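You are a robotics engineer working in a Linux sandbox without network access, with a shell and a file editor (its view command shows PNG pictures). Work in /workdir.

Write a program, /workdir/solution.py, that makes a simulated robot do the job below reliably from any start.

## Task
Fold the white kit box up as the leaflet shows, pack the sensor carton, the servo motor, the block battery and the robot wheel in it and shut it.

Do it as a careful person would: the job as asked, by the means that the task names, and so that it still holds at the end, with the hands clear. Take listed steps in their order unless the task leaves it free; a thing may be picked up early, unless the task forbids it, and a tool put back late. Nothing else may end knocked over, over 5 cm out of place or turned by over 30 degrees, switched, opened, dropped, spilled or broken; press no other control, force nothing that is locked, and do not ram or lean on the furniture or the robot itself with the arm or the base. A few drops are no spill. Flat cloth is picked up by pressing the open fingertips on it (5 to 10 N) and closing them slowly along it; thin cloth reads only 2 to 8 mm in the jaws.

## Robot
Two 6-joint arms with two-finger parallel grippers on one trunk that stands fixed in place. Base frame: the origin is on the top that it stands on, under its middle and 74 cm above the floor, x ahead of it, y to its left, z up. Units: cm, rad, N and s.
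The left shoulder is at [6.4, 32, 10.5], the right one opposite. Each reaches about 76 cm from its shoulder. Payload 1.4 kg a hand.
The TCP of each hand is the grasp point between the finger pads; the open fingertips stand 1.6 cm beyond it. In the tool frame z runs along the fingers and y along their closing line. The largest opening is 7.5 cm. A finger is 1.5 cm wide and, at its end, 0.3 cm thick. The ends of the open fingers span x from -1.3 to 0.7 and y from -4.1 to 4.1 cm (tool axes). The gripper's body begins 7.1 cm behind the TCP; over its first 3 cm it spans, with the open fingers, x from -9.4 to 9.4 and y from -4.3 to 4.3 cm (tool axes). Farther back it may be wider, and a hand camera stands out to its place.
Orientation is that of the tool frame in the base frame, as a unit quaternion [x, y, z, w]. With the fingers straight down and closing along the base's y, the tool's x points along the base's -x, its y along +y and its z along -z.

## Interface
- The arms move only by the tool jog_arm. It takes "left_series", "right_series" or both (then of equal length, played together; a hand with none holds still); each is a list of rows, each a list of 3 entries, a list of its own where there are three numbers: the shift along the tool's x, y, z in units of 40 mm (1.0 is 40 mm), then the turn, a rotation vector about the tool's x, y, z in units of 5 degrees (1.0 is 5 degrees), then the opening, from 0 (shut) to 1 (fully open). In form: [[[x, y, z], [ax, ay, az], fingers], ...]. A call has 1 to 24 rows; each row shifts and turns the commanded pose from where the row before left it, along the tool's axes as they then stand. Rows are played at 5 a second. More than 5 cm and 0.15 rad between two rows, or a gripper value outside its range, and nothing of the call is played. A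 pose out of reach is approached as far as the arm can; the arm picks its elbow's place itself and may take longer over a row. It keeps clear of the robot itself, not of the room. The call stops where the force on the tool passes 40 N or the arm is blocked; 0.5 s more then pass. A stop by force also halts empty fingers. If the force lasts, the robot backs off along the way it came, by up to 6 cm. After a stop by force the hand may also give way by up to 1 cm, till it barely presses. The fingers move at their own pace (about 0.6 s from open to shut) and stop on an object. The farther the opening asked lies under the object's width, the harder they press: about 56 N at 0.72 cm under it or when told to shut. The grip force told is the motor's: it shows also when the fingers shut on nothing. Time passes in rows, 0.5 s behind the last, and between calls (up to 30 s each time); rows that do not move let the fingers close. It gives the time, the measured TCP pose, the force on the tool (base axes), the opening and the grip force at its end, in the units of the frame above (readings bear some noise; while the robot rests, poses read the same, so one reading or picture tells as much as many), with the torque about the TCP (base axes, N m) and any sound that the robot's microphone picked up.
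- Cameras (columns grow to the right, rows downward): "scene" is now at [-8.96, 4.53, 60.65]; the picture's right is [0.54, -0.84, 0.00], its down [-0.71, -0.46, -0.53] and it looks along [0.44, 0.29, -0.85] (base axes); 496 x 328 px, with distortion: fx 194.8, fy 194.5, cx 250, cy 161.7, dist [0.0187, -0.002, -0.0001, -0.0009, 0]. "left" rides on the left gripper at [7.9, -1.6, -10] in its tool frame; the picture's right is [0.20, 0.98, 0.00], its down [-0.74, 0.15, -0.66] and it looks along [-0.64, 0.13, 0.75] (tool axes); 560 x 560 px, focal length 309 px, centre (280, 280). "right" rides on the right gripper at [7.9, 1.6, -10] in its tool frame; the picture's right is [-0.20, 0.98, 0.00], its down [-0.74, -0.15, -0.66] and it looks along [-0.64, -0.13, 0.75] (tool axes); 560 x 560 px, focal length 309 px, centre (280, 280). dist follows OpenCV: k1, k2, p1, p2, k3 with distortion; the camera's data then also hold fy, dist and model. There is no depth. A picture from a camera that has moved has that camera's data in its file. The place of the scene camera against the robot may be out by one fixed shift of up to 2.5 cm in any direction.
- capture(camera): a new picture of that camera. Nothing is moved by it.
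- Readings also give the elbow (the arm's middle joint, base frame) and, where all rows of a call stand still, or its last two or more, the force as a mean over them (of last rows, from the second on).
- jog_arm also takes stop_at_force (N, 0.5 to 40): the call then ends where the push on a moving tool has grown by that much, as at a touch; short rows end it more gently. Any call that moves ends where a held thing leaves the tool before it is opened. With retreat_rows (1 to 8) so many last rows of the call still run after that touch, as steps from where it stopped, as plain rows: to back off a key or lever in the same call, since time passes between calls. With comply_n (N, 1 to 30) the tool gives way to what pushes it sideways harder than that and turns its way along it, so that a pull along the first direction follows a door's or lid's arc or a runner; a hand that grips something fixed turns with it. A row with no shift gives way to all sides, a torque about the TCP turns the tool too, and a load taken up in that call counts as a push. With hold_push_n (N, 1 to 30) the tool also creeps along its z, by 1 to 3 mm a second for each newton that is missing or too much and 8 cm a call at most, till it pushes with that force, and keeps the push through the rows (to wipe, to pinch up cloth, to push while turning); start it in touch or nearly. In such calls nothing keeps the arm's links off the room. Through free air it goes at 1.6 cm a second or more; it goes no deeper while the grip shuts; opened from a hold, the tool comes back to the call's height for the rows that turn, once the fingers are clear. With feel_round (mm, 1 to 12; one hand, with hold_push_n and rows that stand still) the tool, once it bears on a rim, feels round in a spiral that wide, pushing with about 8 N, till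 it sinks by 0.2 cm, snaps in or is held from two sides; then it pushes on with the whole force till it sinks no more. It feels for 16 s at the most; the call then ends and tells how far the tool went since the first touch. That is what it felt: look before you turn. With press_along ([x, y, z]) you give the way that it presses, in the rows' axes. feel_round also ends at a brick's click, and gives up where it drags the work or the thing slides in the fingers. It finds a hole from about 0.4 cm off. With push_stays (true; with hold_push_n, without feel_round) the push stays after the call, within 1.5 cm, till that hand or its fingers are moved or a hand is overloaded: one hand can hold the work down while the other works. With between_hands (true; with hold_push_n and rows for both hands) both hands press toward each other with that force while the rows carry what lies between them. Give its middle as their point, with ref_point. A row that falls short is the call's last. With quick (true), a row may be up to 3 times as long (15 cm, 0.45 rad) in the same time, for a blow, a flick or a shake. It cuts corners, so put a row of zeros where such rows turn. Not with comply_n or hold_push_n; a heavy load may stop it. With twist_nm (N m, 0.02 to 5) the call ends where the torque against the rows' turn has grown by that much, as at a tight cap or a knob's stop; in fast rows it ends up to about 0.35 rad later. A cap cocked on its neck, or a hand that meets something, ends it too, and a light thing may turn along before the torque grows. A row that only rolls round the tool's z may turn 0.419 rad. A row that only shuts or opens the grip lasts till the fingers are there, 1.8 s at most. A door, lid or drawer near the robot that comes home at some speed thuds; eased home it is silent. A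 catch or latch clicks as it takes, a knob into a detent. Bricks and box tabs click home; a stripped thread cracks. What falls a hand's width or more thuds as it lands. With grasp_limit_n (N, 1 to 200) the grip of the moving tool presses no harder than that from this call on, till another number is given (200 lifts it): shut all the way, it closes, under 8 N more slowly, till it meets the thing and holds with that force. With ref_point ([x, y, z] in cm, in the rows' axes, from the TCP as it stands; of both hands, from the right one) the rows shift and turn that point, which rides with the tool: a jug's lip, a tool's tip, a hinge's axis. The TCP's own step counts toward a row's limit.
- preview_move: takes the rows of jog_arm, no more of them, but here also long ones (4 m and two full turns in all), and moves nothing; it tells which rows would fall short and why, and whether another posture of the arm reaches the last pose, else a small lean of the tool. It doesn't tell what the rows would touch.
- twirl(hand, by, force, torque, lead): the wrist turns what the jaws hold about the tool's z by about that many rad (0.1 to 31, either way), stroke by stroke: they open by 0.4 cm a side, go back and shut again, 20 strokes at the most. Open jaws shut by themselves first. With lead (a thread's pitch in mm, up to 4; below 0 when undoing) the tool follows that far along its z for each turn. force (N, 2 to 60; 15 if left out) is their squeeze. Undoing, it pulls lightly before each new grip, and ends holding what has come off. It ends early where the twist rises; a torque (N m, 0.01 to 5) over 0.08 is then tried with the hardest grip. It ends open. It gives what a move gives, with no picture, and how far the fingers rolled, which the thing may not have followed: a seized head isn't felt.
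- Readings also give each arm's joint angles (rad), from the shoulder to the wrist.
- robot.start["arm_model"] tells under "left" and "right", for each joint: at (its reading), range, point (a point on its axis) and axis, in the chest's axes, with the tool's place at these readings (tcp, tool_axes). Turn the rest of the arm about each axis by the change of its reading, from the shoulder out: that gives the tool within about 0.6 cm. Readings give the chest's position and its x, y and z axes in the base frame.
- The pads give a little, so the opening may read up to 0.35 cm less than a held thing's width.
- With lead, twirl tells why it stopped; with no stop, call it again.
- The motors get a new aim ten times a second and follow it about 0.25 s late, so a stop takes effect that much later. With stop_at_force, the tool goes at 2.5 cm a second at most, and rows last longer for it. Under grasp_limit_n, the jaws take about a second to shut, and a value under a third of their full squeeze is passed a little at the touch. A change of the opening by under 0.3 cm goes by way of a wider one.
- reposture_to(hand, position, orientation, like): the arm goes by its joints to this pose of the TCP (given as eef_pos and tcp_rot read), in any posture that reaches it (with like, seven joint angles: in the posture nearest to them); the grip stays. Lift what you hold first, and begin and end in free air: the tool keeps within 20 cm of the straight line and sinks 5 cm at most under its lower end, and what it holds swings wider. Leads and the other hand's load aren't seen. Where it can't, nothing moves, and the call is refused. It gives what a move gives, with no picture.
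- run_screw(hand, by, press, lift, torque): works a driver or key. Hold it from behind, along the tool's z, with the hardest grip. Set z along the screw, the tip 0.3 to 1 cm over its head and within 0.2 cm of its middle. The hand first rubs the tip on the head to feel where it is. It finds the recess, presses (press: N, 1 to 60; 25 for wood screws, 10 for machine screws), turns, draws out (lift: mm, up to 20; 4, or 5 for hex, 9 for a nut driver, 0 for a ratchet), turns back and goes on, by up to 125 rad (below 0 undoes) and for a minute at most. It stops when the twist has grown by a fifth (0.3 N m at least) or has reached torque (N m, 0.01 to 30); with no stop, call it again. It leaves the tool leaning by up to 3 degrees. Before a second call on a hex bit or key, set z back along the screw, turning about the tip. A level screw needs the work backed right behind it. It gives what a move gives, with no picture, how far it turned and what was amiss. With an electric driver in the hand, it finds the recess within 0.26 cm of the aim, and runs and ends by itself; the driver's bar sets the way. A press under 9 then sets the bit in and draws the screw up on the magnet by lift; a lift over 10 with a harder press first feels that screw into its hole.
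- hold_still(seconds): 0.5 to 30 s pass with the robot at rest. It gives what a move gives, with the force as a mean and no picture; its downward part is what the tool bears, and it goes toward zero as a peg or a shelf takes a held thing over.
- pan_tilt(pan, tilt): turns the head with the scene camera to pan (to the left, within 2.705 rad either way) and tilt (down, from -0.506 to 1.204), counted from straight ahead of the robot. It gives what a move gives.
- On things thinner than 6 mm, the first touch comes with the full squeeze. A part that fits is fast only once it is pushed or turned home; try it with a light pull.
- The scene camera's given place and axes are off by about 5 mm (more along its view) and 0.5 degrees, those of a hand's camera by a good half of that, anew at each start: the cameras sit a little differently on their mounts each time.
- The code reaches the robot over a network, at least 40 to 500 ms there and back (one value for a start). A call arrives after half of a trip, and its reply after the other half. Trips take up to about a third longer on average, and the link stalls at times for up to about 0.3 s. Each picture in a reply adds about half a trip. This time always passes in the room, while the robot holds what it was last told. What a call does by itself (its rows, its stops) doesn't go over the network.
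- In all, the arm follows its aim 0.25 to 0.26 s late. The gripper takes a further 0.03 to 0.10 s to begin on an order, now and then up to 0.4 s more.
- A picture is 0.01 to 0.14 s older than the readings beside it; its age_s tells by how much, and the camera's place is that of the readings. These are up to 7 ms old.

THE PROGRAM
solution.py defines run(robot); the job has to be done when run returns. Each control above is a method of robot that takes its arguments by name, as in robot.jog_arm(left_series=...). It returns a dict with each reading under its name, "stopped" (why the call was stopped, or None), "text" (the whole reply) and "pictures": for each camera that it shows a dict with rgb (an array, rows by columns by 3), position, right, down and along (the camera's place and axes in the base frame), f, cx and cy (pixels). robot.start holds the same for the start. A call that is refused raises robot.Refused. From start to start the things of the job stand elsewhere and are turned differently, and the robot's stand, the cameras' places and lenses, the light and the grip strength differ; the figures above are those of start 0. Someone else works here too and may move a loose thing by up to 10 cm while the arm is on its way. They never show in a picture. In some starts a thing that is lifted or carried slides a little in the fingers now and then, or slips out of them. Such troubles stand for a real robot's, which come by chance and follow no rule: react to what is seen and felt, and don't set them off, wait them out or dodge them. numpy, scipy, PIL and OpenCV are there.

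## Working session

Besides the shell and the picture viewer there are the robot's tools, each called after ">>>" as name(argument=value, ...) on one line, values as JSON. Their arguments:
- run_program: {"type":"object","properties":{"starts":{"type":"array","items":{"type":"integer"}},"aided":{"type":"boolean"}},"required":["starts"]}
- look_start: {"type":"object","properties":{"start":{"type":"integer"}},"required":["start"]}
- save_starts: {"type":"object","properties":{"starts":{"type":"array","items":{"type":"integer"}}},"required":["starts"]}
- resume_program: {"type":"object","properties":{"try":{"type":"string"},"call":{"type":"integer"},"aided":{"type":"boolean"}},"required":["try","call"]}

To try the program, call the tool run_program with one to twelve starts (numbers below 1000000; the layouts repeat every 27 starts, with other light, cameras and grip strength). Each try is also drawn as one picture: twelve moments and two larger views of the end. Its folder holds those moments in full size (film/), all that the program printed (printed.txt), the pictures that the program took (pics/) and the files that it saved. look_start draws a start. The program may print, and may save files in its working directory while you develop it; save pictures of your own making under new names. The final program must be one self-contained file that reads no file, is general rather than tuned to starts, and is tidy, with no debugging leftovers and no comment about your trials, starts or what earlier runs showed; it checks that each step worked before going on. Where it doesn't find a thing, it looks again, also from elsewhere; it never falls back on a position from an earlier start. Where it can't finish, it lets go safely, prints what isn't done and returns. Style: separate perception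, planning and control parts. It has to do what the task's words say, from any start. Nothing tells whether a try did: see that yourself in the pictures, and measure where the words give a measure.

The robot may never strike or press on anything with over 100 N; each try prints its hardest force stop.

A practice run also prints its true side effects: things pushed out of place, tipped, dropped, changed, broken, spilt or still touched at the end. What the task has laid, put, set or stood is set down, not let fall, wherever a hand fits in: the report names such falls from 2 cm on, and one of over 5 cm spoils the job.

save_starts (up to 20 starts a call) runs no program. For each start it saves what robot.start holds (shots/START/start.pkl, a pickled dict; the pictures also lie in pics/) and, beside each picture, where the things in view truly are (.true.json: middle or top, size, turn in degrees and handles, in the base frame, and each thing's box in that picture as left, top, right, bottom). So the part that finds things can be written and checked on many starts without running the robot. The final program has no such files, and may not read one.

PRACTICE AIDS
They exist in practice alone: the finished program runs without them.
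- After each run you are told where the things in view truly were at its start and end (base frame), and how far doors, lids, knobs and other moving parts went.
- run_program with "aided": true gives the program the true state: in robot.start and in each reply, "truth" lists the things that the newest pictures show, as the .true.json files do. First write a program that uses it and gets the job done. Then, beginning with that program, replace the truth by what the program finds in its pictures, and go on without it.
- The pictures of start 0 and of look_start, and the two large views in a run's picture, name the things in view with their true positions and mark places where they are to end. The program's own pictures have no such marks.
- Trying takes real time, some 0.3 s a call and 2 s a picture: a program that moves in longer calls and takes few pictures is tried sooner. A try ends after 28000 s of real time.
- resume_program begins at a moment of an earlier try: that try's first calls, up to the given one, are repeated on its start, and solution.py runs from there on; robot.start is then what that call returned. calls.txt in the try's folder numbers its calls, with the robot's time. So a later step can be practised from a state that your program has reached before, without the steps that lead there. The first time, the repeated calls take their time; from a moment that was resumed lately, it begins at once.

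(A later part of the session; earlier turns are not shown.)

```bash
cd /workdir && ./mk.sh exp/all.py && grep -n "cramped\|def lean_on\|def got_to\|def explore\|def reach" src/*.py && pgrep -fa "dry.py|go.py" ; sed -n '/def latch_front/,/def lift_lid/p' src/e_job.py | head -5; tools/o.sh 045 65 1640 1800 | cut -c1-170
```

```text
src/c_plan.py:205:    def explore(self, start, goal, free):
src/c_zplanner.py:20:    def reach(self, hand, tcp, axes, force):
src/c_zplanner.py:102:        cramped = max(0.5 - self.room.card_room(self.estimate.origin + task.sweep @ self.estimate.heading.T)[1].min(initial=9), 0)
src/c_zplanner.py:103:        ways = [(worth - 1.5 * cramped, *way) for worth, *way in self.ways(task)]
src/c_zplanner.py:236:    def reach(self, slide):
src/d_control.py:126:    def got_to(self, hand, path, row, distance, angle):
src/e_job.py:235:    def lean_on(self, hand, stop, seconds):
    def latch_front(self, hand, pinch, task):
        """Presses the wall top down with the other hand; the pinch is eased meanwhile, so that the inner wall can sink."""
        other, clicks = OTHER[hand], self.arms.clicks
        self.let_go(other)
        self.park(other)
see sensor carton [29.19 4.42] -2 0.97 t1640 BW=42 box [26.7, 2.7] 177.0
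see servo motor [29.8 -0.31] -2 0.94 t1640 
see block battery [22.58 5.58] 175 0.94 t1640 
see robot wheel [22.89 0.22] -21 0.91 t1640 
see robot wheel [22.5 0.31] -20 0.91 t1661 
== move lid t1661 
goal [28 2 50.] 0.9 6 t1661 
ready t1689 [1.5 l S+ -1 0] box [26.7, 2.7] 177.0
slid t1699 [2 6.7 13 ] F[1 2 11.] box [28.8, 1.7] 140.0 t0 est [28.2 1.8 50.1]
== LidShut lid t1699 
ready t1726 [1.2 r 0 -4 30 0] hold [4.2 8.15] lean 43 S+=92 fe+=-71 box [29.1, 1.1] 137.0
bent t1740 [-0.6 -5.3 9.1] F[1 -1 -2.] BW=86 LID=12 be+=-41 box [31.7, 6.1] 150.0
alone t1748 [-0.6 -5.4 9 ] F[1 -1 -2.] BW=83 LID=9 be+=-39 box [33.8, 6.3] 144.0
lowered t1750 [2.2 -4.7 4.2] F[1 -1 -2.] BW=87 be+=-43 box [34.6, 9.2] 148.0
pressed t1752 [-0.2 -4.7 1.2] F[-0 -0 -2.] BW=83 be+=-38 box [34.7, 9.3] 148.0
 look r False 26 0.32 WT90~1(82) BW90~3(46) LID88~8(4) be+87~1(-34) fe+96~1(-71)
 look r False 60 0.01 WT90~1(82) BW90~3(40) LID88~8(3) be+87~1(-34) fe+96~1(-71)
refind [19.28 19.72 102.25] 0.41 t1764 BW=40 LID=3 be+=-34 box [41.7, 17.7] 162.0
refind [19.13 19.83 104.2 ] 0.41 t1778 
 look r None 13 0.17 WT90~1(82) BW90~3(40) LID88~8(3) be+87~1(-34) fe+96~1(-71)
refind [2.79 12.76 88.8 ] 0.43 t1788 
refind [2.9 12.58 87.35] 0.45 t1798 
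 look l False 63 0.03 BW90~3(40) LID88~8(3) be+87~1(-34) fe+96~1(-71)
```

```bash
cd /workdir && python3 - <<'E'
import sys; sys.path.insert(0,'/workdir/tools')
from lib import *
log,st=load('045_start65')
idx=[i for i,(n,k,r) in enumerate(log) if 'time' in r and 1705<r['time']<1750]
E=estimate_at(st,idx[5]); st2=dict(looks=[l for l in st['looks'] if l[0]<idx[-1]][-1:])
show(log,st2,idx)
from mont import mont
ims=[r['pictures'][k['camera']]['rgb'][...,::-1].copy() for n,k,r in log[idx[0]:idx[-1]] if n=='capture']
mont(ims,'view/m.png',3,.8)
E
```

```text
748 jog t1710.8  l n17 tip[5.26 9.83 8.93] F[-2. -1.  0.] w0.00 g40  
750 jog t1715.5  l n10 tip[ 5.58 10.41  0.19] F[-3.  4. 11.] w0.00 g41  
751 jog t1719.9  r n18 tip[-20.62  -5.57  13.21] F[-0. -1.  2.] w0.00 g41  
753 jog t1724.3  r n5 tip[-18.88  -5.39   7.98] F[-0.  1.  2.] w0.00 g42  
754 jog t1725.3  r n1 tip[-18.95  -5.39   7.83] F[-1. -2. -2.] w0.00 g42  
755 jog t1726.2  r n1 tip[-18.91  -5.4    8.26] F[ 1. -0. -0.] w0.00 g42  
756 jog t1731.7  r n24 tip[-0.98 -5.27 10.79] F[-1.  1.  3.] w0.00 g42  
757 jog t1732.8  r n2 tip[-0.9  -5.31  9.15] F[-1.  0.  2.] w0.00 g42  
758 hol t1739.5  l n0 tip[ 5.57 10.4   0.2 ] F[-3.  3. 10.] w0.00 g41 r n0 tip[-0.92 -5.34  9.11] F[-1.  0.  1.] w0.00 g42  
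759 jog t1742.1  l n9 tip[5.26 9.82 9.  ] F[ 1.  0. -2.] w0.00 g41  
760 jog t1747.7  l n24 tip[28.24 14.71 19.11] F[-0. -2.  0.] w0.00 g40  
```

View /workdir/view/m.png

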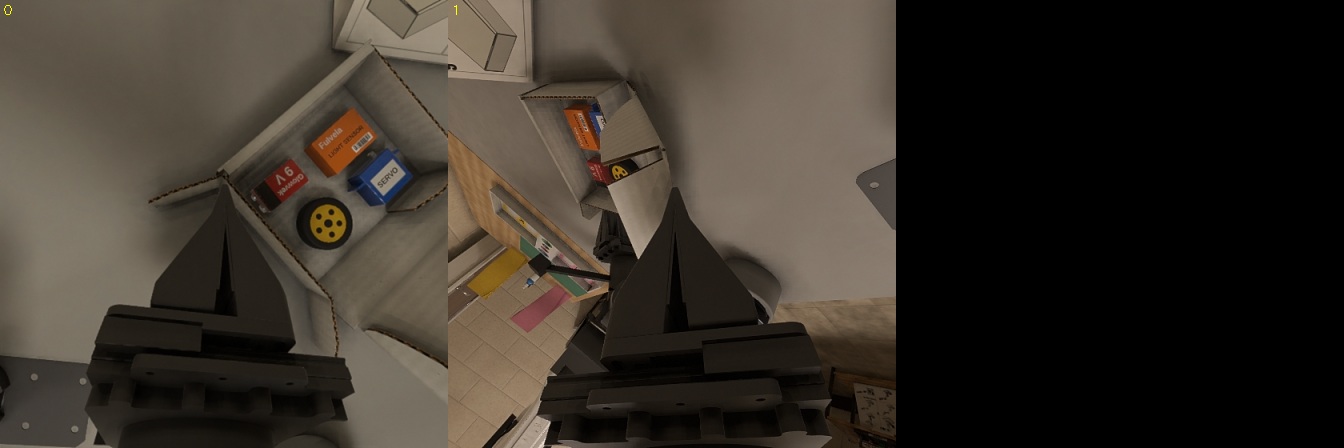

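```bash
cd /workdir && python3 - <<'E'
import sys; sys.path.insert(0,'tools')
from ed import *
sub('src/e_job.py',"""            self.glide(hand, way_into(stop)[1:])
            self.planner.bad_holds.pop()
""","""            self.glide(hand, way_into(stop)[1:])
            self.note('holds', hand)
            if self.arms.lag_and_give(hand, *self.on_box([stop]))[0][2] > 1.5:
                raise Blocked('the holding hand has slipped off')
            self.planner.bad_holds.pop()
""")
sub('dev/harness.py',"MOST_TIME = 2150","MOST_TIME = 2300")
sub('dev/harness.py',"        if tag.startswith('steer') and","        if tag == 'holds' and self.tip(hand)[2] < 1 and not isinstance(self.task, LidShut): return\n        if tag.startswith('steer') and")
E
./mk.sh exp/all.py; (nice -n 19 python3 tools/dry.py 1 0 > /tmp/dry0.txt 2>&1 &) ; sleep 3
```

```text
(no output)
```

>>> run_program(starts=[81,84,86,88,95,97,98,99,103,105,106,107], aided=true)

```text
start 81: the program ran to its end; ended at 2325 s after 1181 calls; force stops 2, the hardest at 40 N; side effects: none; picture: runs/046_start81/film.png
truly, at the start (base frame, cm): white kit box middle [24.1, 19.1, 0.2], turned 101.0 degrees; sensor carton middle [23.0, 60.2, 1.3], turned 58.0 degrees; white kit box inside top [23.9, 19.1, 0.3], turned 101.0 degrees; servo motor middle [30.1, 55.0, 1.4], turned 49.0 degrees; block battery middle [24.9, 47.9, 1.3], turned 60.0 degrees; robot wheel middle [18.0, 52.9, 1.3], turned 54.0 degrees; kit tray middle [23.9, 54.0, 0.6], turned 54.0 degrees; white kit box right back ear middle [13.2, 27.6, 0.2], turned to 0.0 degrees (shut 90.0, open 0.0); white kit box right side middle [22.0, 29.4, 0.2], turned to -0.0 degrees (shut 90.0, open 0.0); white kit box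 right front ear middle [31.0, 31.3, 0.2], turned to -0.0 degrees (shut 90.0, open 0.0); white kit box right lid wing middle [4.7, 24.9, 0.2], turned to 0.0 degrees (shut 90.0, open 0.0); kit box leaflet middle [-21.9, 35.2, 13.3], turned 84.0 degrees; white kit box left front ear middle [35.2, 10.7, 0.2], turned to -0.0 degrees (shut 90.0, open 0.0); white kit box left side middle [26.2, 8.8, 0.2], turned to -0.0 degrees (shut 90.0, open 0.0); white kit box left back ear middle [17.4, 7.1, 0.2], turned to 0.0 degrees (shut 90.0, open 0.0)
truly, at the end (base frame, cm): white kit box middle [29.1, 1.9, 0.2], turned 178.0 degrees; sensor carton middle [32.7, 2.0, 1.2], turned -177.0 degrees; white kit box inside top [29.1, 1.8, 0.3], turned 178.0 degrees; servo motor middle [32.5, -2.3, 1.3], turned 178.0 degrees; block battery middle [26.1, 2.9, 1.2], turned 178.0 degrees; robot wheel middle [17.6, 53.9, 2.7], turned 96.0 degrees; white kit box lid flap middle [28.3, -15.3, 13.0], turned to 103.3 degrees (shut 90.0, open 0.0); white kit box left lid wing middle [36.2, -11.9, 9.2], turned to 90.8 degrees (shut 90.0, open 0.0); white kit box lid middle [28.4, -12.5, 7.7], turned to 0.0 degrees (shut 90.0, open 0.0); white kit box right lid wing middle [21.1, -11.2, 9.1], turned to 100.3 degrees (shut 90.0, open 0.0); white kit box wall top middle [29.4, 8.3, 4.9], turned to 79.8 degrees (shut 90.0, open 0.0); white kit box front wall middle [29.4, 8.6, 2.5], turned to 89.5 degrees (shut 90.0, open 0.0); white kit box inner wall middle [29.3, 7.9, 2.7], turned to 99.2 degrees (shut 90.0, open 0.0); kit tray middle [26.8, 55.9, 0.6], turned 57.0 degrees; white kit box back wall middle [28.7, -6.4, 1.8], turned to 44.0 degrees (shut 90.0, open 0.0); white kit box left back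 ear middle [34.4, -4.7, 2.6], turned to 88.7 degrees (shut 90.0, open 0.0)
truly, parts that move: white kit box right back ear turns from 90 (shut) to 0 (open) degrees: 0 at the start, -3.1 to 172 on the way, 88.7 at the end; white kit box right side turns from 90 (shut) to 0 (open) degrees: -0 at the start, -0 to 136 on the way, 89.5 at the end; white kit box right front ear turns from 90 (shut) to 0 (open) degrees: -0 at the start, -3.2 to 172 on the way, 89.6 at the end; white kit box right lid wing turns from 90 (shut) to 0 (open) degrees: 0 at the start, 0 to 168 on the way, 100.3 at the end; white kit box left front ear turns from 90 (shut) to 0 (open) degrees: -0 at the start, -9.7 to 172 on the way, 89.6 at the end; white kit box left side turns from 90 (shut) to 0 (open) degrees: -0 at the start, -0 to 139.2 on the way, 88.6 at the end; white kit box left back ear turns from 90 (shut) to 0 (open) degrees: 0 at the start, -9.7 to 172 on the way, 88.7 at the end; white kit box front wall turns from 90 (shut) to 0 (open) degrees: -0 at the start, -0.2 to 92.2 on the way, 89.5 at the end

start 84: the program ran to its end; ended at 1852 s after 766 calls; force stops 0; side effects: none; picture: runs/046_start84/film.png
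truly, at the start (base frame, cm): white kit box middle [20.3, -14.5, 0.2], turned 73.0 degrees; sensor carton middle [25.5, 5.9, 1.3], turned -153.0 degrees; white kit box inside top [20.2, -14.4, 0.3], turned 73.0 degrees; servo motor middle [22.0, 14.0, 1.4], turned -162.0 degrees; block battery middle [30.1, 17.5, 1.3], turned -151.0 degrees; robot wheel middle [33.5, 9.6, 1.3], turned -157.0 degrees; white kit box inner wall middle [34.0, -18.7, 0.2], turned to 0.0 degrees (shut 90.0, open 0.0); white kit box left front ear middle [26.0, -27.2, 0.2], turned to -0.0 degrees (shut 90.0, open 0.0); white kit box wall top middle [31.5, -17.9, 0.2], turned to -0.0 degrees (shut 90.0, open 0.0); white kit box front wall middle [29.0, -17.1, 0.2], turned to -0.0 degrees (shut 90.0, open 0.0); kit tray middle [27.8, 11.7, 0.6], turned -157.0 degrees; white kit box left side middle [17.2, -24.5, 0.2], turned to -0.0 degrees (shut 90.0, open 0.0); white kit box right front ear middle [32.3, -7.2, 0.2], turned to -0.0 degrees (shut 90.0, open 0.0); white kit box right side middle [23.5, -4.4, 0.2], turned to -0.0 degrees (shut 90.0, open 0.0); white kit box left back ear middle [8.7, -21.8, 0.2], turned to 0.0 degrees (shut 90.0, open 0.0); white kit box back wall middle [11.7, -11.8, 0.2], turned to -0.0 degrees (shut 90.0, open 0.0)
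truly, at the end (base frame, cm): white kit box middle [16.2, -12.8, 0.2], turned -31.0 degrees; sensor carton middle [12.7, -13.0, 1.2], turned -30.0 degrees; white kit box inside top [16.3, -12.6, 0.3], turned -31.0 degrees; servo motor middle [15.3, -8.9, 1.3], turned -31.0 degrees; block battery middle [18.1, -17.3, 1.2], turned -33.0 degrees; robot wheel middle [20.5, -12.8, 1.2], turned 176.0 degrees; white kit box right side middle [23.1, -16.9, 2.5], turned to 91.4 degrees (shut 90.0, open 0.0); white kit box lid flap middle [18.3, -9.3, 14.6], turned to 101.6 degrees (shut 90.0, open 0.0); kit tray middle [27.7, 11.2, 0.6], turned -156.0 degrees; white kit box wall top middle [12.9, -18.2, 4.9], turned to 83.2 degrees (shut 90.0, open 0.0); white kit box inner wall middle [13.1, -17.9, 2.6], turned to 95.9 degrees (shut 90.0, open 0.0); white kit box front wall middle [12.7, -18.5, 2.5], turned to 89.4 degrees (shut 90.0, open 0.0); white kit box lid middle [20.1, -6.2, 9.7], turned to 55.6 degrees (shut 90.0, open 0.0); white kit box back wall middle [20.4, -5.8, 2.0], turned to 52.3 degrees (shut 90.0, open 0.0); white kit box left lid wing middle [13.0, -3.9, 9.5], turned to 103.1 degrees (shut 90.0, open 0.0); white kit box left back ear middle [14.8, -4.5, 2.4], turned to 88.6 degrees (shut 90.0, open 0.0)
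truly, parts that move: white kit box inner wall turns from 90 (shut) to 0 (open) degrees: 0 at the start, -0.2 to 108.8 on the way, 95.9 at the end; white kit box left front ear turns from 90 (shut) to 0 (open) degrees: -0 at the start, -13.4 to 171.1 on the way, 89.6 at the end; white kit box wall top turns from 90 (shut) to 0 (open) degrees: -0 at the start, -0 to 96.7 on the way, 83.2 at the end; white kit box front wall turns from 90 (shut) to 0 (open) degrees: -0 at the start, -0.2 to 90.6 on the way, 89.4 at the end; white kit box left side turns from 90 (shut) to 0 (open) degrees: -0 at the start, -0 to 140.9 on the way, 91.4 at the end; white kit box right front ear turns from 90 (shut) to 0 (open) degrees: -0 at the start, -40.5 to 172 on the way, 89.6 at the end; white kit box right side turns from 90 (shut) to 0 (open) degrees: -0 at the start, -0 to 149.6 on the way, 91.4 at the end; white kit box left back ear turns from 90 (shut) to 0 (open) degrees: 0 at the start, -13.4 to 172 on the way, 88.6 at the end

start 86: the program ran to its end; ended at 1957 s after 759 calls; force stops 0; side effects: none; picture: runs/046_start86/film.png
truly, at the start (base frame, cm): white kit box middle [24.1, -11.9, 0.2], turned 81.0 degrees; sensor carton middle [30.7, 17.1, 1.3], turned -19.0 degrees; white kit box inside top [23.9, -11.8, 0.3], turned 81.0 degrees; servo motor middle [27.2, 9.1, 1.4], turned -28.0 degrees; block battery middle [19.1, 12.5, 1.3], turned -17.0 degrees; robot wheel middle [22.5, 20.4, 1.3], turned -23.0 degrees; white kit box left front ear middle [31.6, -23.7, 0.2], turned to -0.0 degrees (shut 90.0, open 0.0); white kit box inner wall middle [38.3, -14.1, 0.2], turned to -0.0 degrees (shut 90.0, open 0.0); white kit box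 wall top middle [35.6, -13.7, 0.2], turned to -0.0 degrees (shut 90.0, open 0.0); white kit box front wall middle [33.0, -13.3, 0.2], turned to -0.0 degrees (shut 90.0, open 0.0); white kit box left side middle [22.4, -22.2, 0.2], turned to -0.0 degrees (shut 90.0, open 0.0); kit tray middle [24.9, 14.8, 0.6], turned -23.0 degrees; white kit box right front ear middle [34.8, -2.9, 0.2], turned to -0.0 degrees (shut 90.0, open 0.0); white kit box left back ear middle [13.6, -20.8, 0.2], turned to 0.0 degrees (shut 90.0, open 0.0); white kit box back wall middle [15.2, -10.5, 0.2], turned to -0.0 degrees (shut 90.0, open 0.0); white kit box right side middle [25.7, -1.5, 0.2], turned to -0.0 degrees (shut 90.0, open 0.0)
truly, at the end (base frame, cm): white kit box middle [24.8, -3.0, 0.2], turned -74.0 degrees; sensor carton middle [21.7, -1.0, 1.2], turned -72.0 degrees; white kit box inside top [24.9, -2.9, 0.3], turned -74.0 degrees; servo motor middle [26.4, 0.2, 1.3], turned -70.0 degrees; block battery middle [23.1, -7.4, 1.2], turned 106.0 degrees; robot wheel middle [27.9, -5.5, 1.2], turned 74.0 degrees; kit tray middle [26.3, 18.0, 0.6], turned -14.0 degrees; white kit box right lid wing middle [34.6, -8.1, 9.5], turned to 89.7 degrees (shut 90.0, open 0.0); white kit box left lid wing middle [30.4, 6.4, 9.5], turned to 100.8 degrees (shut 90.0, open 0.0); white kit box right side middle [27.0, -10.7, 2.5], turned to 91.6 degrees (shut 90.0, open 0.0); white kit box right back ear middle [32.4, -6.4, 2.4], turned to 88.7 degrees (shut 90.0, open 0.0); white kit box lid flap middle [31.9, -0.9, 14.9], turned to 99.8 degrees (shut 90.0, open 0.0); white kit box left back ear middle [29.4, 4.0, 2.4], turned to 88.8 degrees (shut 90.0, open 0.0); white kit box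 lid middle [34.1, -0.2, 9.3], turned to 54.8 degrees (shut 90.0, open 0.0); white kit box left side middle [22.5, 4.8, 2.5], turned to 91.6 degrees (shut 90.0, open 0.0); white kit box wall top middle [18.7, -4.7, 4.9], turned to 83.7 degrees (shut 90.0, open 0.0)
truly, parts that move: white kit box left front ear turns from 90 (shut) to 0 (open) degrees: -0 at the start, -1.7 to 172 on the way, 89.6 at the end; white kit box inner wall turns from 90 (shut) to 0 (open) degrees: -0 at the start, -0.1 to 126.1 on the way, 95.4 at the end; white kit box wall top turns from 90 (shut) to 0 (open) degrees: -0 at the start, -0 to 86.4 on the way, 83.7 at the end; white kit box front wall turns from 90 (shut) to 0 (open) degrees: -0 at the start, -0.2 to 90.8 on the way, 89.4 at the end; white kit box left side turns from 90 (shut) to 0 (open) degrees: -0 at the start, -0 to 135.1 on the way, 91.6 at the end; white kit box right front ear turns from 90 (shut) to 0 (open) degrees: -0 at the start, -7.4 to 172 on the way, 89.6 at the end; white kit box left back ear turns from 90 (shut) to 0 (open) degrees: 0 at the start, -1.6 to 172 on the way, 88.8 at the end; white kit box back wall turns from 90 (shut) to 0 (open) degrees: -0 at the start, -0.5 to 90.6 on the way, 39.9 at the end

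start 88: the program ran to its end; ended at 1733 s after 606 calls; force stops 0; side effects: none; picture: runs/046_start88/film.png
truly, at the start (base frame, cm): white kit box middle [17.5, -12.4, 0.2], turned 1.0 degrees; sensor carton middle [19.1, -54.8, 1.3], turned 58.0 degrees; white kit box inside top [17.5, -12.3, 0.3], turned 1.0 degrees; servo motor middle [26.2, -59.9, 1.4], turned 49.0 degrees; block battery middle [21.0, -67.1, 1.3], turned 60.0 degrees; robot wheel middle [14.1, -62.0, 1.3], turned 54.0 degrees; kit box leaflet middle [51.4, -22.1, 13.3], turned -102.0 degrees; white kit box right front ear middle [28.2, -21.4, 0.2], turned to -0.0 degrees (shut 90.0, open 0.0); white kit box right side middle [28.0, -12.2, 0.2], turned to -0.0 degrees (shut 90.0, open 0.0); white kit box front wall middle [17.7, -21.5, 0.2], turned to -0.0 degrees (shut 90.0, open 0.0); white kit box wall top middle [17.8, -24.2, 0.2], turned to -0.0 degrees (shut 90.0, open 0.0); white kit box inner wall middle [17.8, -26.8, 0.2], turned to 0.0 degrees (shut 90.0, open 0.0); white kit box right back ear middle [27.8, -3.2, 0.2], turned to 0.0 degrees (shut 90.0, open 0.0); white kit box right lid wing middle [26.5, 5.6, 0.2], turned to 0.0 degrees (shut 90.0, open 0.0); white kit box lid flap middle [16.9, 13.1, 0.2], turned to 0.0 degrees (shut 90.0, open 0.0); white kit box back wall middle [17.3, -3.4, 0.2], turned to -0.0 degrees (shut 90.0, open 0.0)
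truly, at the end (base frame, cm): white kit box middle [29.6, -3.3, 0.2], turned 37.0 degrees; sensor carton middle [28.5, -6.9, 1.2], turned -143.0 degrees; servo motor middle [25.2, -3.1, 1.3], turned 37.0 degrees; block battery middle [34.0, -3.6, 1.2], turned -143.0 degrees; robot wheel middle [30.5, 0.3, 1.2], turned -175.0 degrees; kit box leaflet middle [51.4, -22.1, 13.3], turned -102.0 degrees; white kit box right lid wing middle [31.8, 6.2, 9.7], turned to 96.9 degrees (shut 90.0, open 0.0); white kit box wall top middle [33.4, -8.4, 4.9], turned to 83.0 degrees (shut 90.0, open 0.0); white kit box front wall middle [33.6, -8.7, 2.5], turned to 89.4 degrees (shut 90.0, open 0.0); white kit box inner wall middle [33.2, -8.1, 2.6], turned to 96.1 degrees (shut 90.0, open 0.0); white kit box lid middle [24.8, 3.2, 9.8], turned to 52.1 degrees (shut 90.0, open 0.0); white kit box right back ear middle [30.2, 5.1, 2.5], turned to 88.1 degrees (shut 90.0, open 0.0); white kit box left side middle [23.1, -8.2, 2.5], turned to 89.6 degrees (shut 90.0, open 0.0); white kit box lid flap middle [26.7, 0.6, 15.0], turned to 101.7 degrees (shut 90.0, open 0.0); white kit box right side middle [36.2, 1.6, 2.5], turned to 89.3 degrees (shut 90.0, open 0.0); white kit box left lid wing middle [20.0, -2.6, 9.7], turned to 102.9 degrees (shut 90.0, open 0.0)
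truly, parts that move: white kit box right front ear turns from 90 (shut) to 0 (open) degrees: -0 at the start, -9.1 to 172 on the way, 89.6 at the end; white kit box right side turns from 90 (shut) to 0 (open) degrees: -0 at the start, -0 to 138.9 on the way, 89.3 at the end; white kit box front wall turns from 90 (shut) to 0 (open) degrees: -0 at the start, -0.2 to 90.7 on the way, 89.4 at the end; white kit box wall top turns from 90 (shut) to 0 (open) degrees: -0 at the start, -0 to 85.9 on the way, 83 at the end; white kit box inner wall turns from 90 (shut) to 0 (open) degrees: 0 at the start, -0.1 to 124.5 on the way, 96.1 at the end; white kit box right back ear turns from 90 (shut) to 0 (open) degrees: 0 at the start, -9.1 to 172 on the way, 88.1 at the end; white kit box right lid wing turns from 90 (shut) to 0 (open) degrees: 0 at the start, 0 to 167.4 on the way, 96.9 at the end; white kit box lid flap turns from 90 (shut) to 0 (open) degrees: 0 at the start, 0 to 171.2 on the way, 101.7 at the end

start 95: the program ran to its end; ended at 2172 s after 811 calls; force stops 2, the hardest at 40 N; side effects: none; picture: runs/046_start95/film.png
truly, at the start (base frame, cm): white kit box middle [25.7, 22.7, 0.2], turned 93.0 degrees; sensor carton middle [16.5, 48.5, 1.3], turned -87.0 degrees; white kit box inside top [25.5, 22.7, 0.3], turned 93.0 degrees; servo motor middle [7.8, 48.7, 1.4], turned -96.0 degrees; block battery middle [7.9, 57.5, 1.3], turned -85.0 degrees; robot wheel middle [16.5, 57.3, 1.3], turned -91.0 degrees; white kit box inner wall middle [40.0, 23.5, 0.2], turned to -0.0 degrees (shut 90.0, open 0.0); white kit box wall top middle [37.4, 23.3, 0.2], turned to -0.0 degrees (shut 90.0, open 0.0); white kit box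 right front ear middle [34.3, 33.7, 0.2], turned to -0.0 degrees (shut 90.0, open 0.0); white kit box front wall middle [34.7, 23.2, 0.2], turned to -0.0 degrees (shut 90.0, open 0.0); white kit box right side middle [25.1, 33.2, 0.2], turned to -0.0 degrees (shut 90.0, open 0.0); white kit box left front ear middle [35.5, 12.7, 0.2], turned to -0.0 degrees (shut 90.0, open 0.0); white kit box left side middle [26.3, 12.2, 0.2], turned to -0.0 degrees (shut 90.0, open 0.0); white kit box right back ear middle [16.1, 32.6, 0.2], turned to 0.0 degrees (shut 90.0, open 0.0); white kit box back wall middle [16.7, 22.2, 0.2], turned to -0.0 degrees (shut 90.0, open 0.0); white kit box left back ear middle [17.3, 11.7, 0.2], turned to 0.0 degrees (shut 90.0, open 0.0)
truly, at the end (base frame, cm): white kit box middle [23.3, -6.8, 0.2], turned -148.0 degrees; sensor carton middle [24.6, -2.8, 1.2], turned -151.0 degrees; white kit box inside top [23.4, -7.0, 0.3], turned -148.0 degrees; servo motor middle [27.4, -6.6, 1.3], turned -143.0 degrees; block battery middle [19.6, -5.6, 1.2], turned 32.0 degrees; robot wheel middle [21.7, -9.7, 1.2], turned 27.0 degrees; white kit box lid flap middle [33.1, -22.5, 12.0], turned to 101.9 degrees (shut 90.0, open 0.0); white kit box right lid wing middle [24.7, -22.8, 8.5], turned to 102.9 degrees (shut 90.0, open 0.0); white kit box lid middle [31.3, -19.7, 7.0], turned to -0.9 degrees (shut 90.0, open 0.0); white kit box back wall middle [27.8, -14.0, 1.7], turned to 39.3 degrees (shut 90.0, open 0.0); white kit box right back ear middle [22.1, -15.1, 2.4], turned to 89.1 degrees (shut 90.0, open 0.0); white kit box left back ear middle [31.3, -9.3, 2.5], turned to 88.7 degrees (shut 90.0, open 0.0); white kit box right side middle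 [16.5, -11.1, 2.5], turned to 91.6 degrees (shut 90.0, open 0.0); white kit box left side middle [30.2, -2.5, 2.5], turned to 90.7 degrees (shut 90.0, open 0.0); kit tray middle [12.2, 52.9, 0.6], turned -92.0 degrees; white kit box left front ear middle [24.4, 1.3, 2.5], turned to 89.6 degrees (shut 90.0, open 0.0)
truly, parts that move: white kit box inner wall turns from 90 (shut) to 0 (open) degrees: -0 at the start, -0 to 123.4 on the way, 88.4 at the end; white kit box wall top turns from 90 (shut) to 0 (open) degrees: -0 at the start, -0 to 95.8 on the way, 90.7 at the end; white kit box right front ear turns from 90 (shut) to 0 (open) degrees: -0 at the start, -10.2 to 172 on the way, 89.6 at the end; white kit box front wall turns from 90 (shut) to 0 (open) degrees: -0 at the start, -0.2 to 90.7 on the way, 89.4 at the end; white kit box right side turns from 90 (shut) to 0 (open) degrees: -0 at the start, -0 to 139.4 on the way, 91.6 at the end; white kit box left front ear turns from 90 (shut) to 0 (open) degrees: -0 at the start, -29.1 to 172 on the way, 89.6 at the end; white kit box left side turns from 90 (shut) to 0 (open) degrees: -0 at the start, -0 to 146.9 on the way, 90.7 at the end; white kit box right back ear turns from 90 (shut) to 0 (open) degrees: 0 at the start, -10.2 to 172 on the way, 89.1 at the end

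start 97: the program ran to its end; ended at 2305 s after 946 calls; force stops 1, the hardest at 40 N; side effects: none; picture: runs/046_start97/film.png
truly, at the start (base frame, cm): white kit box middle [18.5, -14.3, 0.2], turned 15.0 degrees; sensor carton middle [23.4, -50.5, 1.3], turned 40.0 degrees; white kit box inside top [18.5, -14.1, 0.3], turned 15.0 degrees; servo motor middle [28.6, -57.5, 1.4], turned 31.0 degrees; block battery middle [21.5, -62.8, 1.3], turned 42.0 degrees; robot wheel middle [16.4, -55.8, 1.3], turned 36.0 degrees; white kit box right front ear middle [31.0, -20.5, 0.2], turned to -0.0 degrees (shut 90.0, open 0.0); white kit box inner wall middle [22.2, -28.1, 0.2], turned to 0.0 degrees (shut 90.0, open 0.0); white kit box wall top middle [21.5, -25.6, 0.2], turned to -0.0 degrees (shut 90.0, open 0.0); white kit box front wall middle [20.8, -23.0, 0.2], turned to -0.0 degrees (shut 90.0, open 0.0); white kit box right side middle [28.7, -11.6, 0.2], turned to -0.0 degrees (shut 90.0, open 0.0); kit box leaflet middle [54.9, -9.7, 13.3], turned -78.0 degrees; white kit box right lid wing middle [23.1, 5.4, 0.2], turned to 0.0 degrees (shut 90.0, open 0.0); white kit box left front ear middle [10.7, -25.9, 0.2], turned to -0.0 degrees (shut 90.0, open 0.0); white kit box right back ear middle [26.4, -2.9, 0.2], turned to 0.0 degrees (shut 90.0, open 0.0); kit tray middle [22.4, -56.6, 0.6], turned 36.0 degrees
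truly, at the end (base frame, cm): white kit box middle [27.3, 1.9, 0.2], turned 179.0 degrees; sensor carton middle [30.4, 4.2, 1.2], turned 178.0 degrees; white kit box inside top [27.3, 1.8, 0.3], turned 179.0 degrees; block battery middle [24.9, 4.2, 1.2], turned 179.0 degrees; white kit box left lid wing middle [34.6, -11.3, 9.4], turned to 92.4 degrees (shut 90.0, open 0.0); white kit box lid middle [26.9, -12.2, 8.0], turned to 3.0 degrees (shut 90.0, open 0.0); white kit box wall top middle [27.4, 8.3, 4.9], turned to 85.7 degrees (shut 90.0, open 0.0); white kit box front wall middle [27.4, 8.6, 2.5], turned to 89.4 degrees (shut 90.0, open 0.0); white kit box inner wall middle [27.4, 7.9, 2.6], turned to 93.4 degrees (shut 90.0, open 0.0); kit box leaflet middle [54.9, -9.7, 13.3], turned -78.0 degrees; white kit box right front ear middle [22.2, 8.4, 2.5], turned to 89.6 degrees (shut 90.0, open 0.0); white kit box back wall middle [27.1, -6.4, 1.8], turned to 44.5 degrees (shut 90.0, open 0.0); white kit box left back ear middle [32.7, -4.5, 2.5], turned to 89.9 degrees (shut 90.0, open 0.0); white kit box left side middle [35.5, 1.7, 2.5], turned to 88.9 degrees (shut 90.0, open 0.0); white kit box right back ear middle [21.7, -4.3, 2.4], turned to 90.0 degrees (shut 90.0, open 0.0); white kit box right side middle [19.2, 2.1, 2.5], turned to 91.1 degrees (shut 90.0, open 0.0)
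truly, parts that move: white kit box right front ear turns from 90 (shut) to 0 (open) degrees: -0 at the start, -28.2 to 172 on the way, 89.6 at the end; white kit box inner wall turns from 90 (shut) to 0 (open) degrees: 0 at the start, 0 to 115.6 on the way, 93.4 at the end; white kit box wall top turns from 90 (shut) to 0 (open) degrees: -0 at the start, -0 to 88.4 on the way, 85.7 at the end; white kit box front wall turns from 90 (shut) to 0 (open) degrees: -0 at the start, -0.2 to 90.6 on the way, 89.4 at the end; white kit box right side turns from 90 (shut) to 0 (open) degrees: -0 at the start, -0 to 146.8 on the way, 91.1 at the end; white kit box right lid wing turns from 90 (shut) to 0 (open) degrees: 0 at the start, 0 to 172 on the way, 102.9 at the end; white kit box left front ear turns from 90 (shut) to 0 (open) degrees: -0 at the start, -9 to 172 on the way, 89.7 at the end; white kit box right back ear turns from 90 (shut) to 0 (open) degrees: 0 at the start, -28.1 to 172 on the way, 90 at the end

start 98: the program ran to its end; ended at 1046 s after 410 calls; force stops 0; side effects: none; picture: runs/046_start98/film.png
truly, at the start (base frame, cm): white kit box middle [17.2, -13.4, 0.2], turned 12.0 degrees; sensor carton middle [25.5, -46.1, 1.3], turned 30.0 degrees; white kit box inside top [17.2, -13.2, 0.3], turned 12.0 degrees; servo motor middle [29.3, -53.9, 1.4], turned 21.0 degrees; block battery middle [21.3, -57.8, 1.3], turned 32.0 degrees; robot wheel middle [17.6, -50.0, 1.3], turned 26.0 degrees; white kit box right front ear middle [29.4, -20.1, 0.2], turned to -0.0 degrees (shut 90.0, open 0.0); white kit box inner wall middle [20.3, -27.4, 0.2], turned to 0.0 degrees (shut 90.0, open 0.0); white kit box wall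 top middle [19.7, -24.8, 0.2], turned to -0.0 degrees (shut 90.0, open 0.0); kit box leaflet middle [54.7, -8.4, 13.3], turned -71.0 degrees; white kit box front wall middle [19.1, -22.2, 0.2], turned to -0.0 degrees (shut 90.0, open 0.0); white kit box right side middle [27.5, -11.1, 0.2], turned to -0.0 degrees (shut 90.0, open 0.0); white kit box right lid wing middle [22.6, 6.1, 0.2], turned to 0.0 degrees (shut 90.0, open 0.0); kit tray middle [23.4, -51.9, 0.6], turned 26.0 degrees; white kit box right back ear middle [25.5, -2.4, 0.2], turned to 0.0 degrees (shut 90.0, open 0.0); white kit box left front ear middle [8.9, -24.6, 0.2], turned to -0.0 degrees (shut 90.0, open 0.0)
truly, at the end (base frame, cm): white kit box middle [27.5, -1.1, 0.2], turned 117.0 degrees; sensor carton middle [25.5, -46.1, 1.3], turned 30.0 degrees; white kit box inside top [27.3, -1.1, 0.3], turned 117.0 degrees; servo motor middle [29.3, -53.9, 1.4], turned 21.0 degrees; block battery middle [21.3, -57.8, 1.3], turned 32.0 degrees; robot wheel middle [17.6, -50.0, 1.3], turned 26.0 degrees; white kit box left side middle [31.3, -8.7, 2.5], turned to 80.8 degrees (shut 90.0, open 0.0); kit tray middle [23.4, -51.9, 0.6], turned 26.0 degrees; white kit box left back ear middle [24.5, -9.2, 2.9], turned to 88.5 degrees (shut 90.0, open 0.0); white kit box left lid wing middle [15.9, -17.5, 0.7], turned to 0.1 degrees (shut 90.0, open 0.0); kit box leaflet middle [54.7, -8.4, 13.3], turned -71.0 degrees; white kit box right front ear middle [30.8, 6.6, 2.6], turned to 89.2 degrees (shut 90.0, open 0.0); white kit box left front ear middle [35.8, -3.2, 2.9], turned to 88.0 degrees (shut 90.0, open 0.0); white kit box inner wall middle [35.1, 2.8, 5.6], turned to 75.4 degrees (shut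 90.0, open 0.0); white kit box right side middle [23.8, 6.3, 2.5], turned to 87.2 degrees (shut 90.0, open 0.0); white kit box front wall middle [34.9, 2.7, 1.8], turned to 45.0 degrees (shut 90.0, open 0.0)
truly, parts that move: white kit box right front ear turns from 90 (shut) to 0 (open) degrees: -0 at the start, -27.9 to 172 on the way, 89.2 at the end; white kit box inner wall turns from 90 (shut) to 0 (open) degrees: 0 at the start, -0.1 to 134.7 on the way, 75.4 at the end; white kit box wall top turns from 90 (shut) to 0 (open) degrees: -0 at the start, -0 to 56.6 on the way, 18.3 at the end; white kit box front wall turns from 90 (shut) to 0 (open) degrees: -0 at the start, -0.1 to 91.4 on the way, 45 at the end; white kit box right side turns from 90 (shut) to 0 (open) degrees: -0 at the start, -0 to 146.2 on the way, 87.2 at the end; white kit box right lid wing turns from 90 (shut) to 0 (open) degrees: 0 at the start, 0 to 25.8 on the way, 25.8 at the end; white kit box right back ear turns from 90 (shut) to 0 (open) degrees: 0 at the start, -27.9 to 172 on the way, 87.9 at the end; white kit box left front ear turns from 90 (shut) to 0 (open) degrees: -0 at the start, -1.8 to 172 on the way, 88 at the end

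start 99: the program ran to its end; ended at 1731 s after 725 calls; force stops 0; side effects: none; picture: runs/046_start99/film.png
truly, at the start (base frame, cm): white kit box middle [23.9, 20.7, 0.2], turned 63.0 degrees; sensor carton middle [5.5, 59.5, 1.3], turned 140.0 degrees; white kit box inside top [23.7, 20.8, 0.3], turned 63.0 degrees; servo motor middle [11.5, 65.9, 1.4], turned 131.0 degrees; block battery middle [18.0, 59.8, 1.3], turned 142.0 degrees; robot wheel middle [12.0, 53.6, 1.3], turned 136.0 degrees; white kit box right front ear middle [36.8, 25.9, 0.2], turned to -0.0 degrees (shut 90.0, open 0.0); white kit box right side middle [28.6, 30.1, 0.2], turned to -0.0 degrees (shut 90.0, open 0.0); white kit box wall top middle [34.4, 15.4, 0.2], turned to -0.0 degrees (shut 90.0, open 0.0); white kit box front wall middle [32.0, 16.6, 0.2], turned to -0.0 degrees (shut 90.0, open 0.0); white kit box inner wall middle [36.7, 14.3, 0.2], turned to 0.0 degrees (shut 90.0, open 0.0); white kit box right back ear middle [20.6, 34.1, 0.2], turned to 0.0 degrees (shut 90.0, open 0.0); white kit box back wall middle [15.8, 24.7, 0.2], turned to -0.0 degrees (shut 90.0, open 0.0); white kit box left front ear middle [27.5, 7.2, 0.2], turned to -0.0 degrees (shut 90.0, open 0.0); white kit box left side middle [19.2, 11.3, 0.2], turned to -0.0 degrees (shut 90.0, open 0.0); white kit box lid middle [8.2, 28.5, 0.2], turned to -0.0 degrees (shut 90.0, open 0.0)
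truly, at the end (base frame, cm): white kit box middle [28.1, 1.9, 0.2], turned 142.0 degrees; sensor carton middle [31.6, 1.6, 1.2], turned -38.0 degrees; white kit box inside top [28.0, 1.7, 0.3], turned 142.0 degrees; servo motor middle [28.7, -1.9, 1.3], turned 141.0 degrees; block battery middle [26.9, 6.4, 1.2], turned -38.0 degrees; robot wheel middle [24.2, 1.8, 1.2], turned 56.0 degrees; white kit box wall top middle [32.0, 6.9, 4.9], turned to 78.1 degrees (shut 90.0, open 0.0); white kit box front wall middle [32.2, 7.1, 2.5], turned to 89.5 degrees (shut 90.0, open 0.0); white kit box inner wall middle [31.8, 6.6, 2.7], turned to 100.8 degrees (shut 90.0, open 0.0); white kit box lid middle [23.0, -4.7, 9.9], turned to 50.6 degrees (shut 90.0, open 0.0); white kit box lid flap middle [24.9, -2.3, 15.0], turned to 103.0 degrees (shut 90.0, open 0.0); white kit box left back ear middle [28.5, -6.5, 2.4], turned to 88.8 degrees (shut 90.0, open 0.0); white kit box right side middle [21.7, 6.9, 2.5], turned to 90.4 degrees (shut 90.0, open 0.0); white kit box left side middle [34.5, -3.1, 2.5], turned to 91.4 degrees (shut 90.0, open 0.0); white kit box back wall middle [23.1, -4.6, 2.0], turned to 51.4 degrees (shut 90.0, open 0.0); white kit box right lid wing middle [18.3, 1.2, 9.8], turned to 102.9 degrees (shut 90.0, open 0.0)
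truly, parts that move: white kit box right front ear turns from 90 (shut) to 0 (open) degrees: -0 at the start, -4 to 172 on the way, 89.6 at the end; white kit box right side turns from 90 (shut) to 0 (open) degrees: -0 at the start, -0 to 136.4 on the way, 90.4 at the end; white kit box wall top turns from 90 (shut) to 0 (open) degrees: -0 at the start, -0 to 81.1 on the way, 78.1 at the end; white kit box front wall turns from 90 (shut) to 0 (open) degrees: -0 at the start, -0.2 to 91.6 on the way, 89.5 at the end; white kit box inner wall turns from 90 (shut) to 0 (open) degrees: 0 at the start, -0.1 to 129.4 on the way, 100.8 at the end; white kit box right back ear turns from 90 (shut) to 0 (open) degrees: 0 at the start, -4 to 172 on the way, 88.8 at the end; white kit box back wall turns from 90 (shut) to 0 (open) degrees: -0 at the start, -0.7 to 90.6 on the way, 51.4 at the end; white kit box left front ear turns from 90 (shut) to 0 (open) degrees: -0 at the start, -73.8 to 172 on the way, 89.6 at the end

start 103: the program ran to its end; ended at 1951 s after 758 calls; force stops 0; side effects: kit tray was pushed out of place; picture: runs/046_start103/film.png
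truly, at the start (base frame, cm): white kit box middle [23.5, -18.4, 0.2], turned 90.0 degrees; sensor carton middle [18.6, 12.7, 1.3], turned 94.0 degrees; white kit box inside top [23.3, -18.4, 0.3], turned 90.0 degrees; servo motor middle [27.4, 12.8, 1.4], turned 85.0 degrees; block battery middle [27.4, 4.0, 1.3], turned 96.0 degrees; robot wheel middle [18.8, 3.9, 1.3], turned 90.0 degrees; white kit box left front ear middle [32.7, -28.9, 0.2], turned to -0.0 degrees (shut 90.0, open 0.0); white kit box inner wall middle [37.8, -18.4, 0.2], turned to 0.0 degrees (shut 90.0, open 0.0); white kit box wall top middle [35.2, -18.4, 0.2], turned to -0.0 degrees (shut 90.0, open 0.0); white kit box front wall middle [32.5, -18.4, 0.2], turned to -0.0 degrees (shut 90.0, open 0.0); white kit box left side middle [23.5, -28.9, 0.2], turned to -0.0 degrees (shut 90.0, open 0.0); white kit box right front ear middle [32.7, -7.9, 0.2], turned to -0.0 degrees (shut 90.0, open 0.0); white kit box left back ear middle [14.5, -28.9, 0.2], turned to 0.0 degrees (shut 90.0, open 0.0); kit tray middle [23.0, 8.4, 0.6], turned 90.0 degrees; white kit box right side middle [23.5, -7.9, 0.2], turned to -0.0 degrees (shut 90.0, open 0.0); white kit box back wall middle [14.4, -18.4, 0.2], turned to -0.0 degrees (shut 90.0, open 0.0)
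truly, at the end (base frame, cm): white kit box middle [24.9, -2.8, 0.2], turned 175.0 degrees; sensor carton middle [28.7, -0.9, 1.2], turned -5.0 degrees; white kit box inside top [24.8, -3.0, 0.3], turned 175.0 degrees; servo motor middle [28.0, -5.6, 1.3], turned -7.0 degrees; block battery middle [22.2, 0.0, 1.2], turned -3.0 degrees; robot wheel middle [21.5, -4.7, 1.2], turned 83.0 degrees; white kit box left lid wing middle [31.6, -9.3, 9.5], turned to 103.0 degrees (shut 90.0, open 0.0); white kit box lid middle [24.2, -10.4, 9.7], turned to 55.7 degrees (shut 90.0, open 0.0); white kit box lid flap middle [24.5, -6.9, 14.6], turned to 103.2 degrees (shut 90.0, open 0.0); kit tray middle [24.0, 14.3, 0.6], turned 86.0 degrees; white kit box left back ear middle [29.7, -9.6, 2.4], turned to 88.9 degrees (shut 90.0, open 0.0); white kit box back wall middle [24.1, -10.9, 2.0], turned to 52.4 degrees (shut 90.0, open 0.0); white kit box right lid wing middle [16.7, -8.0, 9.5], turned to 91.1 degrees (shut 90.0, open 0.0); white kit box right back ear middle [18.9, -8.7, 2.4], turned to 88.9 degrees (shut 90.0, open 0.0); white kit box left side middle [32.9, -3.5, 2.5], turned to 91.6 degrees (shut 90.0, open 0.0); white kit box wall top middle [25.4, 3.5, 4.9], turned to 82.9 degrees (shut 90.0, open 0.0)
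truly, parts that move: white kit box left front ear turns from 90 (shut) to 0 (open) degrees: -0 at the start, -14.7 to 172 on the way, 89.6 at the end; white kit box inner wall turns from 90 (shut) to 0 (open) degrees: 0 at the start, -0.2 to 124.1 on the way, 96.2 at the end; white kit box wall top turns from 90 (shut) to 0 (open) degrees: -0 at the start, -0 to 85.8 on the way, 82.9 at the end; white kit box front wall turns from 90 (shut) to 0 (open) degrees: -0 at the start, -0.2 to 90.7 on the way, 89.4 at the end; white kit box left side turns from 90 (shut) to 0 (open) degrees: -0 at the start, -0 to 141.6 on the way, 91.6 at the end; white kit box right front ear turns from 90 (shut) to 0 (open) degrees: -0 at the start, -11.1 to 172 on the way, 89.6 at the end; white kit box left back ear turns from 90 (shut) to 0 (open) degrees: 0 at the start, -14.7 to 172 on the way, 88.9 at the end; white kit box right side turns from 90 (shut) to 0 (open) degrees: -0 at the start, -0 to 139.8 on the way, 91.6 at the end

start 105: the program ran to its end; ended at 171 s after 78 calls; force stops 0; side effects: none; picture: runs/046_start105/film.png
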